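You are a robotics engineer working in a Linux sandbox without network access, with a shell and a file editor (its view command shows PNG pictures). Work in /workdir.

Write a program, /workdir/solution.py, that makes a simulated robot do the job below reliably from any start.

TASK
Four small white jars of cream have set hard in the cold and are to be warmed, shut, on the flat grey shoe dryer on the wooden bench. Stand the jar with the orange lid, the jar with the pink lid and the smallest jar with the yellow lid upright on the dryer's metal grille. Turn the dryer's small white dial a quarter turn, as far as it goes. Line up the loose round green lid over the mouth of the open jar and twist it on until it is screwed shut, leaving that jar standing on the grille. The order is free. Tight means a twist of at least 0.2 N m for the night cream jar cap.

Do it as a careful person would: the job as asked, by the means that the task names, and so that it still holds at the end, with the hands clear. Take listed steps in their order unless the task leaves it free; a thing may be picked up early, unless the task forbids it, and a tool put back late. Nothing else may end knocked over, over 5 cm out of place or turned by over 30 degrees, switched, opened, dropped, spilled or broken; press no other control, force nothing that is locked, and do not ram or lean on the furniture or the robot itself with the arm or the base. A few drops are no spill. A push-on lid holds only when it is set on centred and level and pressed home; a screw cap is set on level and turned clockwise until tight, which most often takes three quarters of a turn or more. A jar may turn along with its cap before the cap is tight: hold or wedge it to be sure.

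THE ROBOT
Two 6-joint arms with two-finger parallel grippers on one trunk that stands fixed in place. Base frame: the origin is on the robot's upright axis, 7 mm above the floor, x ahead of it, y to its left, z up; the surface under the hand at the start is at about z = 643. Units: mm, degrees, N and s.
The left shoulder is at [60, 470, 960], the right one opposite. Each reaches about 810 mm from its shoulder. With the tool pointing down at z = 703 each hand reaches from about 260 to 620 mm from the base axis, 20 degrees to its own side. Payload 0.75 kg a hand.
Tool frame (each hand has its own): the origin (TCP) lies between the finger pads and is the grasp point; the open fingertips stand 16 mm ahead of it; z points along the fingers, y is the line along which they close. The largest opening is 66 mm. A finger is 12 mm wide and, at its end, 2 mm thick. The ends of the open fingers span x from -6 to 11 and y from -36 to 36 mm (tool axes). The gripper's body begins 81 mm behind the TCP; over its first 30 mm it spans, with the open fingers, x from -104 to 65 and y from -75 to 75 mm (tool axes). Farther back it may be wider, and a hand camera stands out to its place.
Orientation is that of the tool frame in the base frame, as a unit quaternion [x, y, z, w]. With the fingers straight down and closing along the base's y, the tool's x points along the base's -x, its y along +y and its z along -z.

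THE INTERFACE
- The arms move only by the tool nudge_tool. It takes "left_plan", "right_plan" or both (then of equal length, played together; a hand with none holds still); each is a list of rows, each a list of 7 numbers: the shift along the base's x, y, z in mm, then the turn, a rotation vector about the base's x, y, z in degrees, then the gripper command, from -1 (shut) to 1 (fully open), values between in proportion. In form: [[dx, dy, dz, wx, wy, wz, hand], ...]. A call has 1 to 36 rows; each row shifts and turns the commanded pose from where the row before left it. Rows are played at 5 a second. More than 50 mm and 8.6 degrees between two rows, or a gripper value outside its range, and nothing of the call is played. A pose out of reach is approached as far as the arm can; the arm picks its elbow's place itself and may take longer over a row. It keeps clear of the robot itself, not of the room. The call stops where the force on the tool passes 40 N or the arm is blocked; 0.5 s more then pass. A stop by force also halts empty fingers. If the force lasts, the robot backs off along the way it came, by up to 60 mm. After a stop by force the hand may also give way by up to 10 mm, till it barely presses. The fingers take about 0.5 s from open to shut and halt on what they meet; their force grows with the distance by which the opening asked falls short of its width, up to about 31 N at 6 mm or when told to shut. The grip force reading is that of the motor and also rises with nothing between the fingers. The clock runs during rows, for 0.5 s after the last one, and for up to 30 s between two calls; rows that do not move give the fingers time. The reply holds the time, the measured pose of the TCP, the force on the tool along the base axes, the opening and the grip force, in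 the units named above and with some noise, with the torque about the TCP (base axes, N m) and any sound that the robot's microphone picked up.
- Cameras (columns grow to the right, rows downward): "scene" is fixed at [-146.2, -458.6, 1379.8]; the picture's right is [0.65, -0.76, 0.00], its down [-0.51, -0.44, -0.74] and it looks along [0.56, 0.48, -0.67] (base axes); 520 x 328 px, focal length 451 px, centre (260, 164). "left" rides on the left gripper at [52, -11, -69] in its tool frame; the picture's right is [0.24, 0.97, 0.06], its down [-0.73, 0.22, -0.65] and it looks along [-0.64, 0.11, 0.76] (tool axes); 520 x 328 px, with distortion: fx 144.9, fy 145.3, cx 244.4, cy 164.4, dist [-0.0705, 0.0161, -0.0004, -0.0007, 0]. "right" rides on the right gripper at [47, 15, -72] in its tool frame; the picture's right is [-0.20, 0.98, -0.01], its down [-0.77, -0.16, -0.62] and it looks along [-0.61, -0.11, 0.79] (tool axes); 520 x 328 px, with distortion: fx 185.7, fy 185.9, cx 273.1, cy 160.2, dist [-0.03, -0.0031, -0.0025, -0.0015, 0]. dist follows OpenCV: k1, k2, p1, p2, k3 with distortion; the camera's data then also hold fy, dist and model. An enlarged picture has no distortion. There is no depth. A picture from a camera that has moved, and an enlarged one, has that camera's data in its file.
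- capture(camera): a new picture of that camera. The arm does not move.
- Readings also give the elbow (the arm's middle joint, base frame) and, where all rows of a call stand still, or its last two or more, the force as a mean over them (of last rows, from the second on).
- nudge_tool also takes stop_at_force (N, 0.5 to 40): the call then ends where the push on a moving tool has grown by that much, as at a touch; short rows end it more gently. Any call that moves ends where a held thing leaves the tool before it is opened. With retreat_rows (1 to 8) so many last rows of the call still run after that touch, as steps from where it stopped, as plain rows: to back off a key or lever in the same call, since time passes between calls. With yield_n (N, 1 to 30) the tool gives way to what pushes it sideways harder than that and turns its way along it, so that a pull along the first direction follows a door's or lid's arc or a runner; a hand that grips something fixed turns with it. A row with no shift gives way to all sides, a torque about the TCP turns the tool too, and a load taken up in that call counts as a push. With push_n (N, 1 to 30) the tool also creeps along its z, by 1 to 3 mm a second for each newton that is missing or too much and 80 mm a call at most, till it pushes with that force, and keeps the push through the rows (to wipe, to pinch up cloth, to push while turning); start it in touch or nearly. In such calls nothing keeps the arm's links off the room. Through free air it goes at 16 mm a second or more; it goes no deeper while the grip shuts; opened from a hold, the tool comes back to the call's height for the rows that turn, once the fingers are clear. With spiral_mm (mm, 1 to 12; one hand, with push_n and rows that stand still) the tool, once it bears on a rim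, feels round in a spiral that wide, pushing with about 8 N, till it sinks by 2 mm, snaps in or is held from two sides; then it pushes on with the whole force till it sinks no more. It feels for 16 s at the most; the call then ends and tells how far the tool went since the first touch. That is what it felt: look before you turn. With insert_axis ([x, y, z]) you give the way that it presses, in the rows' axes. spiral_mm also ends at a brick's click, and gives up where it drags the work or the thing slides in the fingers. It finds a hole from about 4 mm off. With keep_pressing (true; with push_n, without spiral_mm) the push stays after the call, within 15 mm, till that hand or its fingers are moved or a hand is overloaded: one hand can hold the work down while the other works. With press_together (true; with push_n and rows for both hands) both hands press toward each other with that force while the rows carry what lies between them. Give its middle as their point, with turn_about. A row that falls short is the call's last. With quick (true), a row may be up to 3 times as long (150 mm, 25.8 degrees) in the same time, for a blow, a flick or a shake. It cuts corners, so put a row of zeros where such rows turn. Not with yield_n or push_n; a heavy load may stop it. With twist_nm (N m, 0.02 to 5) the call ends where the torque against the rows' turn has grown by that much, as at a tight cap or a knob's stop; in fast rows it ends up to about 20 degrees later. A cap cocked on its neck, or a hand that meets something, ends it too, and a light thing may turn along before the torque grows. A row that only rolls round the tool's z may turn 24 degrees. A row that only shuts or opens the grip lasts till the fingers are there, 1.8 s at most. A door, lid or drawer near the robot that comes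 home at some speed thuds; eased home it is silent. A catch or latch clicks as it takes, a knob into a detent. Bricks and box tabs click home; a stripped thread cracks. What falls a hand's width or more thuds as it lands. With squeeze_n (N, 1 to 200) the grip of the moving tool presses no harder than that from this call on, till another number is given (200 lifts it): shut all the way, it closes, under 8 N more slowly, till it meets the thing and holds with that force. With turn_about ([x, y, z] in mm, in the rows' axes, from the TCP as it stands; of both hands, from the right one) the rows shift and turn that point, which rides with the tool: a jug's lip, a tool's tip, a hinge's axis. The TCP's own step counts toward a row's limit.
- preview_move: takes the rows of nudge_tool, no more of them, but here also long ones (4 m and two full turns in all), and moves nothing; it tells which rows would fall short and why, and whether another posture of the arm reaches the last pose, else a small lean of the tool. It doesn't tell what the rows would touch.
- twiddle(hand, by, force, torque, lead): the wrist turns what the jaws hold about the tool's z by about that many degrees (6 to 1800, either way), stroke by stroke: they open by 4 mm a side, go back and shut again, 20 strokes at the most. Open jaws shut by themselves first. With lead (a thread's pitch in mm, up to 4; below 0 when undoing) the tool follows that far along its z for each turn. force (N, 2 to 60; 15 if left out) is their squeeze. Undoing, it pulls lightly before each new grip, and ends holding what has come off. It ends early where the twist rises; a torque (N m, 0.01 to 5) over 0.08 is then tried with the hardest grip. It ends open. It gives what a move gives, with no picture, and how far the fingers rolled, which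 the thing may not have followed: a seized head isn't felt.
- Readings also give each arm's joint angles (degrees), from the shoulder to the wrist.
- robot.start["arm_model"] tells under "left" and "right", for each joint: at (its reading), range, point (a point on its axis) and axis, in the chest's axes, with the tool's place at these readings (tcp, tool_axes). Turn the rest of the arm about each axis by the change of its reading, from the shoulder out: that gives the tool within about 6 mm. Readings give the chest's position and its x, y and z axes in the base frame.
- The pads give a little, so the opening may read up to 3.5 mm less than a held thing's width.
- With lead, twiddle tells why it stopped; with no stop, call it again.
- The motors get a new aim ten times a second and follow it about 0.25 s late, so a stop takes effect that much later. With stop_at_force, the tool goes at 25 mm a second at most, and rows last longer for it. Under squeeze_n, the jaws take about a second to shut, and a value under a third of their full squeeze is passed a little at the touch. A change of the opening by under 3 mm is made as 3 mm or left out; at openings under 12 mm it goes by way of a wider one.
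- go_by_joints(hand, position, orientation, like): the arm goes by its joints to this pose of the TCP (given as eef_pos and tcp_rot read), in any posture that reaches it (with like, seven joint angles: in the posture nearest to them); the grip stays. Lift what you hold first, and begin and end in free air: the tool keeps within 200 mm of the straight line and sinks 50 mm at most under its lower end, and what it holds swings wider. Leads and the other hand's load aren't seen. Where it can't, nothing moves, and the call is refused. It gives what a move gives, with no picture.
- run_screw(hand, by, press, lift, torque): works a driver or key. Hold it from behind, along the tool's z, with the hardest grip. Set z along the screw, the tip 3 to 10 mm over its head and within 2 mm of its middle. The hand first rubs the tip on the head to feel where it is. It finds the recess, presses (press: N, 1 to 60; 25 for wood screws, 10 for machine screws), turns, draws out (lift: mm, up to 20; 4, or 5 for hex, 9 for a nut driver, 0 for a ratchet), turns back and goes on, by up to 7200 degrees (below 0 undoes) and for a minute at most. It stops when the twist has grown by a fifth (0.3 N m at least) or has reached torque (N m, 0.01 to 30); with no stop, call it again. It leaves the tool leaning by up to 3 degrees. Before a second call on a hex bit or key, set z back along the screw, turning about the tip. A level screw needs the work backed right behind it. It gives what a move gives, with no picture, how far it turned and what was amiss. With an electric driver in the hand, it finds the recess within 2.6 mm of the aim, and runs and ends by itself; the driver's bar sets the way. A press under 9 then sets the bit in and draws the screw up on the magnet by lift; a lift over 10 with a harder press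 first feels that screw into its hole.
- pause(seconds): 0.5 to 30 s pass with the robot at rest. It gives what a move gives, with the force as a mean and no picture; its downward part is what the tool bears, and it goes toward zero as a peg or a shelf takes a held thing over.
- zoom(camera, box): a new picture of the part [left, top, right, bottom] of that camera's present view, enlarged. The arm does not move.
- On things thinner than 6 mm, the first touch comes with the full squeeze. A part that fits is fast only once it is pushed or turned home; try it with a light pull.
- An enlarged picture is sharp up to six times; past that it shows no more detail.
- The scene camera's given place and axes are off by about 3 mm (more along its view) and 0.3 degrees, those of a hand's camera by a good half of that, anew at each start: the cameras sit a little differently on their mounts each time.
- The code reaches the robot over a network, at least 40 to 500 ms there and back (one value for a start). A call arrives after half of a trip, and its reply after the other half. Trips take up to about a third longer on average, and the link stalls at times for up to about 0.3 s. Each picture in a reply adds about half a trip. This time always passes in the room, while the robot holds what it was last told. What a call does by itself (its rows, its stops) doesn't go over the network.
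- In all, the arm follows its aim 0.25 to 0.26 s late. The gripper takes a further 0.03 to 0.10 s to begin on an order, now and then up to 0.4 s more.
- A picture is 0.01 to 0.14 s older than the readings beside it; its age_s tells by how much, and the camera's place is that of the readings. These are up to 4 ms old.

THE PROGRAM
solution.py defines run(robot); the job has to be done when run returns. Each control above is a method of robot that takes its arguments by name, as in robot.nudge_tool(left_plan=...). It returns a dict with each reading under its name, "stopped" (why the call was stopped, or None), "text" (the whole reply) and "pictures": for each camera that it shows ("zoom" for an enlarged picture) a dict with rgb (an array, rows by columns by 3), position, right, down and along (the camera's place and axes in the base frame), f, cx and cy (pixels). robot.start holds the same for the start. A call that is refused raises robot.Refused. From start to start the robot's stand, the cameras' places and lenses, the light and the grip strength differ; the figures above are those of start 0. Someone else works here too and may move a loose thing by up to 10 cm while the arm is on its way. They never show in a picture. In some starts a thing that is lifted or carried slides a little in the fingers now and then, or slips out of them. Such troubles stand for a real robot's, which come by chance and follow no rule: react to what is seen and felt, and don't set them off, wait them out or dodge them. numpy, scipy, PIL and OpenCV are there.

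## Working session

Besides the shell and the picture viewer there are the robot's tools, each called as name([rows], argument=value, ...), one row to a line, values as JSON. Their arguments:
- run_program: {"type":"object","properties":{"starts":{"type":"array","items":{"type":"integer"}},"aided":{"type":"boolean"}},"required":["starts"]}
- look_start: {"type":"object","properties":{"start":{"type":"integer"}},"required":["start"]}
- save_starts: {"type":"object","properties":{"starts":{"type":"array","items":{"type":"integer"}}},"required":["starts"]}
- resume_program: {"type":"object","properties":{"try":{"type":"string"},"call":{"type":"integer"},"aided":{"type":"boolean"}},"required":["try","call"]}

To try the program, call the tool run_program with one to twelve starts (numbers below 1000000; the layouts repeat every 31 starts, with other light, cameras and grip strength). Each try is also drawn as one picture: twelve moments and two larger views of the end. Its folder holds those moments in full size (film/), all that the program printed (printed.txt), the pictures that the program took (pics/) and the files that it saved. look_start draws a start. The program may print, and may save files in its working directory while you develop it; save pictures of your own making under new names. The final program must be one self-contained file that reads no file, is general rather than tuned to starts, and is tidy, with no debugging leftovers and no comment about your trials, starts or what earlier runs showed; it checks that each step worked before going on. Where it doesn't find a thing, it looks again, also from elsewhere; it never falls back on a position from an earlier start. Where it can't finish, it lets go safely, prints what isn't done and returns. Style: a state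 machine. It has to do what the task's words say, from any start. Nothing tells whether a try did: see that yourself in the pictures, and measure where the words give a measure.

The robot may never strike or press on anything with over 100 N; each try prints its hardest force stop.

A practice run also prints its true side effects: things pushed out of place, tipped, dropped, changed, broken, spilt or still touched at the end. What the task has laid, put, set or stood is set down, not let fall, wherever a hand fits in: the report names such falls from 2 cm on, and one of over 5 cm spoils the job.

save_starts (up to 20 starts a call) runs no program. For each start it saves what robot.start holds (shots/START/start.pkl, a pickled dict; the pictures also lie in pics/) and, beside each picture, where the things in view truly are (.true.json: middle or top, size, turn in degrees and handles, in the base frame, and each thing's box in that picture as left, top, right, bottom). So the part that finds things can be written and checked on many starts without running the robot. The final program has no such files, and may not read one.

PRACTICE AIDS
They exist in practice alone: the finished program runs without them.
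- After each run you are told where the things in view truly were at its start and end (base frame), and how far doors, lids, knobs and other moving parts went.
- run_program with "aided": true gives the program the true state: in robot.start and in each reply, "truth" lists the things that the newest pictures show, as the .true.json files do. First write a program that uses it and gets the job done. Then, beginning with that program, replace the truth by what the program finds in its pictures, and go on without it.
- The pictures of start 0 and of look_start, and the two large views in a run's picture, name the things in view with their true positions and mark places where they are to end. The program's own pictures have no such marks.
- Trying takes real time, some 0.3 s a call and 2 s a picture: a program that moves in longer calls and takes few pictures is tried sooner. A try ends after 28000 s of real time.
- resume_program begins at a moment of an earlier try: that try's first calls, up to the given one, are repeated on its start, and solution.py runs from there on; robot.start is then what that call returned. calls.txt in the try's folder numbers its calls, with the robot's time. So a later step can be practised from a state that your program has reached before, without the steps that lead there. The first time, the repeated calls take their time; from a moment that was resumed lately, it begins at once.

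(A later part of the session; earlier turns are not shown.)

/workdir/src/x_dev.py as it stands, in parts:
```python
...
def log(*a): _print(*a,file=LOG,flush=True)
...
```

```bash
cd /workdir && cat > tmp/lg.sh <<'EOF'
#!/bin/bash
sed 's/\. / /g; s/\.\]/]/g; s/  */ /g; s/\[ /[/g; s/ \]/]/g' $(ls -d /workdir/runs/*_start$1 | tail -1)/log.txt | cut -c1-190
EOF
bash tmp/lg.sh 2
```

```text
== SURVEY call 0 t 0 cpu 0
 noted open[-80 -95]e0 green[90 -96]e1 pink[-195 -120]e1 orange[312 -126]e4 yellow[300 -3]e1
== READY_OPEN_JAR call 11 t 11.6 cpu 1
 plan right [27 -52 110] lean 0 q [41 37 84 0 59 -0] gap 67.0
 plan right [42 -24 110] lean 0 q [38 40 79 -0 61 -48] gap 86.0
 correct [-3.2 -2.4 5.6] [1.8 1.4 -1.3]
== TAKE_LID call 19 t 21.3 cpu 3
 plan right [88 -93 26] lean 0 q [39 39 103 -4 38 3] gap 10.0
 correct [-0 0.5 -0.5] [-0.4 -0.2 -0.6]
 measure green [88.6 -94.6 12] err [-1.7 -0.1 -0.2]
 measure green [89.5 -96 11.2] err [-0.9 -1.4 -1.1]
 load [4.1 -0.3 3.9] [-0.1 0.1 -57] w 55.4 err [-0.9 -0.8 -1.8]
== SET_LID call 32 t 35.8 cpu 3
 correct [-0.3 1.2 -0.1] [-1 1.3 1.2]
 measure open [-79.7 -94.6 54] err [0 0 0]
 load [4.9 0.4 2.5] [1.4 2.4 -56.9] w 55.4 err [-3 1.1 -2.4]
 press 3 [-86 -95.7 52.6] F [-6 -13 10] tw -0.03 jar [-81 -97] cap [-84 -96 60] t2 rel 190
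 press 8 [-85 -96.9 49.1] F [4 5 10] tw 0.06 jar [-81 -98] cap [-83 -97 57] t6 rel 189
 press 12 [-80.3 -99.3 40.1] F [3 3 12] tw -0.06 jar [-81 -95] cap [-81 -95 55] t0 rel 186
== SCREW call 56 t 64.2 cpu 3
 press 14 [-77 -107.6 30.7] F [-10 -14 17] tw 0.17 jar [-75 -98] cap [-75 -98 55] t0 rel 194
 STOP call 58 stopped in row 8 (right hand): the held thing left the tool; the commanded pose is now the measured one
>> SCREW: stopped in row 8 (right hand): the held thing left the tool; the commanded pose is now the measured one
== RECOVER call 58 t 69.2 cpu 3
>> RECOVER: the green lid has slipped out
== READY_OPEN_JAR call 58 t 69.2 cpu 3
 noted open[-80 -95]e35 pink[-195 -120]e1 orange[312 -126]e4 yellow[300 -3]e1
 plan right [304 -110 140] lean 0 q [8 9 127 -1 42 0] gap 63.0
 noted open[-80 -95]e35 pink[-195 -120]e1 orange[312 -126]e4 yellow[300 -3]e1
 plan left [-231 -96 140] lean 0 q [49 34 84 -0 62 -0] gap 121.0
 plan left [-108 -100 103] lean 8 q [57 51 59 -0 62 -0] gap 34.0
 correct [-2.8 -7.9 2] [1.6 -2.9 -2.8]
 noted open[-80 -95]e35 pink[-195 -120]e1 orange[312 -126]e4 yellow[300 -3]e1
 plan right [27 -89 190] lean 0 q [45 25 89 -2 64 1] gap 132.0
 noted open[-80 -95]e35 pink[-195 -120]e1 orange[312 -126]e4 yellow[300 -3]e1
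 plan right [322 20 140] lean 0 q [4 28 96 -1 54 -0] gap 48.0
 noted open[-80 -95]e35 pink[-195 -120]e1 orange[312 -126]e4 yellow[300 -3]e1
 plan left [-243 20 133] lean 8 q [37 44 68 3 62 -0] gap 85.0
 noted open[-80 -95]e35 pink[-195 -120]e1 orange[312 -126]e4 yellow[300 -3]e1 green[-33 -84]e49
== TAKE_LID call 111 t 135.2 cpu 6
 plan right [-36 -84 26] lean 0 q [50 51 78 -3 50 -43] gap 10.0
 correct [-0.1 -0.1 0.6] [1.2 -0.9 -0.7]
 fit_lid weak green None
 measure green None err None
 noted open[-80 -95]e35 pink[-195 -120]e1 orange[312 -126]e4 yellow[300 -3]e1
 noted open[-80 -95]e35 pink[-195 -120]e1 orange[312 -126]e4 yellow[300 -3]e1 green[-63 -45]e62
 plan right [-62 -42 26] lean 0 q [48 61 56 -2 63 60] gap 10.0
 correct [-0.5 -1.6 0.1] [-0.3 0.1 0.3]
 fit_lid weak green 0.5972222222222222
 measure green None err None
 noted open[-80 -95]e35 pink[-195 -120]e1 orange[312 -126]e4 yellow[300 -3]e1 green[-48 -78]e47
 plan right [-51 -80 26] lean 0 q [50 54 70 -3 55 -74] gap 10.0
 correct [0.3 -0.2 0.2] [0.1 0 -0.2]
 fit_lid weak green None
 measure green None err None
 noted open[-80 -95]e35 pink[-195 -120]e1 orange[312 -126]e4 yellow[300 -3]e1
 noted open[-80 -95]e35 pink[-195 -120]e1 orange[312 -126]e4 yellow[300 -3]e1 green[-66 -27]e74
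 plan right [-67 -24 26] lean 0 q [47 65 47 -2 68 30] gap 10.0
 correct [0.3 -0.4 0.9] [0.2 0.5 0.4]
 fit_lid weak green None
 measure green None err None
 noted open[-80 -95]e35 pink[-195 -120]e1 orange[312 -126]e4 yellow[300 -3]e1 green[-42 -69]e49
>> TAKE_LID: the green lid is not where it seemed to be
== RECOVER call 148 t 172.8 cpu 7
== READY_OPEN_JAR call 150 t 176.8 cpu 7
== TAKE_LID call 150 t 176.8 cpu 7
 plan right [-45 -71 26] lean 0 q [49 55 70 -3 55 -73] gap 10.0
 correct [0 -0.1 -0.8] [-0 -0.5 -0.4]
 fit_lid weak green None
 measure green None err None
 noted open[-80 -95]e35 pink[-195 -120]e1 orange[312 -126]e4 yellow[300 -3]e1
 noted open[-80 -95]e35 pink[-195 -120]e1 orange[312 -126]e4 yellow[300 -3]e1 green[-66 -30]e72
 plan right [-67 -27 26] lean 0 q [47 65 48 -3 67 30] gap 10.0
 correct [-0.2 0.2 0.4] [-0 0 0.3]
 fit_lid weak green 0.5138888888888888
 measure green None err None
 noted open[-80 -95]e35 pink[-195 -120]e1 orange[312 -126]e4 yellow[300 -3]e1 green[-48 -72]e48
 plan right [-51 -74 26] lean 0 q [50 55 69 -3 56 -73] gap 10.0
 correct [-0.3 0 -0.7] [-0 0 -0.3]
 fit_lid weak green None
 measure green None err None
 noted open[-80 -95]e35 pink[-195 -120]e1 orange[312 -126]e4 yellow[300 -3]e1
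 noted open[-80 -95]e35 pink[-195 -120]e1 orange[312 -126]e4 yellow[300 -3]e1 green[-63 -30]e71
 plan right [-64 -27 26] lean 0 q [47 64 49 -3 67 30] gap 10.0
 correct [0.4 0.2 0.9] [-0 0 0.3]
 fit_lid weak green 0.5416666666666666
 measure green None err None
 noted open[-80 -95]e35 pink[-195 -120]e1 orange[312 -126]e4 yellow[300 -3]e1 green[-48 -72]e48
>> TAKE_LID: the green lid is not where it seemed to be
== RECOVER call 187 t 214.6 cpu 8
== READY_OPEN_JAR call 189 t 218.2 cpu 8
== TAKE_LID call 189 t 218.2 cpu 8
 plan right [-51 -74 26] lean 0 q [50 55 69 -3 56 -73] gap 10.0
 correct [-0 0.2 -0.7] [0.1 -0.1 -0.3]
 fit_lid weak green None
 measure green None err None
 noted open[-80 -95]e35 pink[-195 -120]e1 orange[312 -126]e4 yellow[300 -3]e1
 noted open[-80 -95]e35 pink[-195 -120]e1 orange[312 -126]e4 yellow[300 -3]e1 green[-63 -30]e71
 plan right [-64 -27 26] lean 0 q [47 64 49 -2 67 30] gap 10.0
 correct [-0.1 -0.7 0.8] [0 0.2 0.3]
 fit_lid weak green 0.5416666666666666
 measure green None err None
 noted open[-80 -95]e35 pink[-195 -120]e1 orange[312 -126]e4 yellow[300 -3]e1 green[-39 -69]e49
 plan right [-42 -71 26] lean 0 q [49 54 70 -3 55 -73] gap 10.0
 correct [-0.3 0.4 -0.4] [-0.1 -0 -0.4]
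 fit_lid weak green None
 measure green None err None
 noted open[-80 -95]e35 pink[-195 -120]e1 orange[312 -126]e4 yellow[300 -3]e1
 noted open[-80 -95]e35 pink[-195 -120]e1 orange[312 -126]e4 yellow[300 -3]e1 green[-66 -30]e72
 plan right [-67 -27 26] lean 0 q [47 65 48 -3 67 30] gap 10.0
 correct [-0 0.1 -0] [0.2 -0 0.4]
 fit_lid weak green 0.5416666666666666
 measure green None err None
 noted open[-80 -95]e35 pink[-195 -120]e1 orange[312 -126]e4 yellow[300 -3]e1 green[-48 -72]e48
>> TAKE_LID: the green lid is not where it seemed to be
== RECOVER call 229 t 258.4 cpu 9
== TAKE_JAR call 231 t 261.9 cpu 9
 plan right [312 -123 2] lean 0 q [8 33 130 -7 16 7] gap 30.0
 measure orange [313.3 -130 5.6] err [-2.6 -5.4 0.4]
 measure orange [312.7 -128.8 6.9] err [-3.2 -4.3 1.6]
 load [3.8 -0.5 -4] [-5.1 0 -56.8] w 49.0 err [-3.3 -3.6 2.1]
== STAND_JAR call 250 t 282.0 cpu 10
 plan right [57 -27 61] lean 5 q [37 42 88 -4 44 2] gap 44.0
 correct [1.5 -0.2 -1.3] [-0.2 -0.7 -0.6]
 load [3.8 -0.8 -3.2] [-5.1 0 -56.8] w 49.0 err [-0.3 -0.4 -2.1]
 measure orange [60.2 -28.6 50.6] err [-0.3 -0.6 -4.6]
>> STAND_JAR: the jar with the orange lid is not seen standing on the grille
== RECOVER call 267 t 302.6 cpu 11
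== TAKE_JAR call 269 t 306.1 cpu 11
 noted open[-80 -95]e35 pink[-195 -120]e1 yellow[300 -3]e1 green[-48 -72]e48 orange[60 -33]e4
 plan right [58 -30 52] lean 0 q [37 45 84 -2 52 1] gap 36.0
 correct [-0.7 0.5 0.1] [0.2 0.2 0.2]
 measure orange [59.1 -27.9 50.4] err [-1.4 0.2 -4.9]
 measure orange [59.4 -28.7 52.3] err [-1.1 -0.7 -3]
 load [3.5 -0.7 -4] [0.2 -0.2 -57] w 49.0 err [-1.8 -0 -1.8]
== STAND_JAR call 284 t 319.6 cpu 11
 plan right [57 -28 61] lean 0 q [37 44 83 -3 53 1] gap 45.0
 correct [0.3 -0.3 -0.2] [-0.1 -0 -0.1]
 load [3.5 -0.6 -4.1] [0.2 -0.2 -57] w 49.0 err [-0.2 0.2 -2.5]
 measure orange [59.7 -30 51.5] err [0.2 0.1 -3.8]
== TAKE_JAR call 294 t 330.2 cpu 12
 plan right [300 0 -20] lean 0 q [8 47 99 -3 33 2] gap 14.0
 measure yellow [297.4 -8.8 -15.3] err [-1.6 -4.5 1.5]
 measure yellow [297.5 -7 -17.2] err [-1.5 -2.8 -0.4]
 load [4.4 -0.6 -4.8] [-6.7 -0.6 -56.6] w 36.5 err [-1.2 -1.4 1]
== STAND_JAR call 315 t 351.8 cpu 12
 plan right [77 74 39] lean 7 q [30 56 63 -3 53 1] gap 21.0
>> STAND_JAR: there is no clear way across
== RECOVER call 315 t 351.8 cpu 13
 load [4.5 -0.6 -4.7] [-6.7 -0.6 -56.6] w 36.5 err [-1.1 -1.4 1]
 plan right [95 71 39] lean 7 q [27 55 66 3 54 -49] gap 21.0
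 correct [0.4 -0.1 0.4] [0.3 -0.3 0.1]
 load [4 -0.6 -2.8] [-2.2 -1.7 -56.9] w 36.5 err [-0.1 -0.6 -1.9]
== TAKE_JAR call 326 t 368.0 cpu 14
 plan right [95 73 29] lean 0 q [28 61 56 -2 63 -44] gap 13.0
 correct [-1.3 -0.1 0.1] [-0 -0.1 0.2]
 measure yellow [97.8 72.7 27.8] err [-1.5 -0.6 -5.5]
 measure yellow [98.8 72.1 30.8] err [-0.5 -1.2 -2.5]
 load [3.5 -0.3 -4.5] [-0 -0 -57] w 36.5 err [-1.3 -1.2 -1]
== STAND_JAR call 345 t 385.7 cpu 14
 plan right [78 53 38] lean 0 q [31 58 60 -2 62 1] gap 21.0
 correct [1 0.3 0.1] [-0 0.6 -0.2]
 load [3.9 -0.5 -5.9] [-5.1 0.2 -56.8] w 36.5 err [-0.4 0.2 0.2]
 measure yellow [77.7 53.3 30.8] err [-1.2 -0.3 -2.4]
== TAKE_JAR call 358 t 400.5 cpu 15
 plan left [-192 -120 -0] lean 0 q [52 52 80 4 48 -32] gap 27.0
 correct [0.1 2 -0.6] [0 0.5 -1]
 measure pink [-197.6 -117.7 2.3] err [-1.5 0.9 -0.9]
 measure pink [-196.8 -117.5 2.1] err [-0.7 1.1 -1.1]
 load [3.9 0.5 -3.2] [-0.3 0 -57] w 57.1 err [-0.2 1.1 -1.1]
== STAND_JAR call 385 t 430.2 cpu 16
>> STAND_JAR: there is no clear way to bring a hand there
== RECOVER call 385 t 430.2 cpu 16
 load [3.8 0.6 -3.2] [-0.3 0 -57] w 57.1 err [-0.2 1.2 -1.1]
>> RECOVER: there is no clear way to bring a hand there
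== TAKE_JAR call 386 t 430.2 cpu 16
 noted open[-80 -95]e35 green[-48 -72]e48 orange[60 -30]e3 yellow[78 53]e2
 plan right [304 -110 140] lean 0 q [9 9 126 -3 43 2] gap 63.0
 noted open[-80 -95]e35 green[-48 -72]e48 orange[60 -30]e3 yellow[78 53]e2
 plan left [-231 -96 140] lean 0 q [47 34 84 3 62 1] gap 124.0
 noted open[-80 -95]e35 green[-48 -72]e48 orange[60 -30]e3 yellow[78 53]e2
 plan right [27 -89 190] lean 0 q [45 27 87 -3 67 1] gap 123.0
 noted open[-80 -95]e35 green[-48 -72]e48 orange[60 -30]e3 yellow[78 53]e2
 plan right [322 20 140] lean 0 q [5 28 95 -2 55 1] gap 48.0
 noted open[-80 -95]e35 green[-48 -72]e48 orange[60 -30]e3 yellow[78 53]e2
 plan left [-243 20 133] lean 8 q [37 44 68 3 61 1] gap 85.0
 noted open[-80 -95]e35 green[-48 -72]e48 orange[60 -30]e3 yellow[78 53]e2
 plan right [37 15 183] lean 8 q [36 36 72 -3 63 0] gap 84.0
 noted open[-80 -95]e35 green[-48 -72]e48 orange[60 -30]e3 yellow[78 53]e2
>> TAKE_JAR: the jar with the pink lid is not to be seen
== RECOVER call 443 t 497.7 cpu 17
 fit_lid weak pink None
 load [3.8 0.6 -3.2] [-0.3 0 -57] w 66.1 err [640.3 192.7 -114.9]
 plan right [-2 13 60] lean 0 q [40 57 57 -3 66 0] gap 36.0
 correct [-1.2 -0.5 -0.5] [-0.2 -0.1 0.3]
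 fit_lid weak pink None
 load [3.8 0.6 -3.2] [-0.3 0 -57] w 66.1 err [602.5 187.7 -222.8]
== TAKE_JAR call 454 t 509.8 cpu 18
 plan right [-3 15 48] lean 8 q [40 54 67 -3 51 1] gap 31.0
 correct [1.1 -0.3 0.4] [0 -0 -0.1]
 measure pink None err None
 noted open[-80 -95]e35 green[-48 -72]e48 orange[60 -30]e3 yellow[78 53]e2
 noted open[-80 -95]e35 green[-48 -72]e48 orange[60 -30]e3 yellow[78 53]e2
 plan right [304 -110 140] lean 0 q [9 9 126 -3 43 2] gap 63.0
 noted open[-80 -95]e35 green[-48 -72]e48 orange[60 -30]e3 yellow[78 53]e2
 plan left [-231 -96 140] lean 0 q [47 34 84 3 62 1] gap 124.0
 noted open[-80 -95]e35 green[-48 -72]e48 orange[60 -30]e3 yellow[78 53]e2
 plan right [27 -89 190] lean 0 q [45 27 87 -2 67 1] gap 123.0
 noted open[-80 -95]e35 green[-48 -72]e48 orange[60 -30]e3 yellow[78 53]e2
 plan right [322 20 140] lean 0 q [5 28 95 -2 55 1] gap 48.0
 noted open[-80 -95]e35 green[-48 -72]e48 orange[60 -30]e3 yellow[78 53]e2
 plan left [-243 20 133] lean 8 q [37 44 68 3 61 1] gap 85.0
 noted open[-80 -95]e35 green[-48 -72]e48 orange[60 -30]e3 yellow[78 53]e2 pink[-288 198]e229
>> TAKE_JAR: there is no clear way to bring a hand there
== RECOVER call 502 t 562.1 cpu 20
== TAKE_JAR call 504 t 565.9 cpu 20
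>> TAKE_JAR: there is no clear way to bring a hand there
== RECOVER call 504 t 565.9 cpu 20
== TURN_DIAL call 506 t 569.3 cpu 20
 plan right [182 -110 63] lean 0 q [29 26 119 -4 34 -56] gap 7.0
 correct [0.1 1.2 -1.2] [-0.3 -0.4 -0.8]
 dial 0.0 tw 0.0285407305645708
 dial 90.0 tw 0.01038207038207038
>> the dial stands at 90 degrees
== FINISH call 529 t 611.5 cpu 20
>> Not done: screw the green lid on tight
>> Not done: stand the jar with the pink lid on the grille
end call 532 t 617.5 cpu 20 jar [-47 -82] cap [-47 -82 54] t0 rel 215
```

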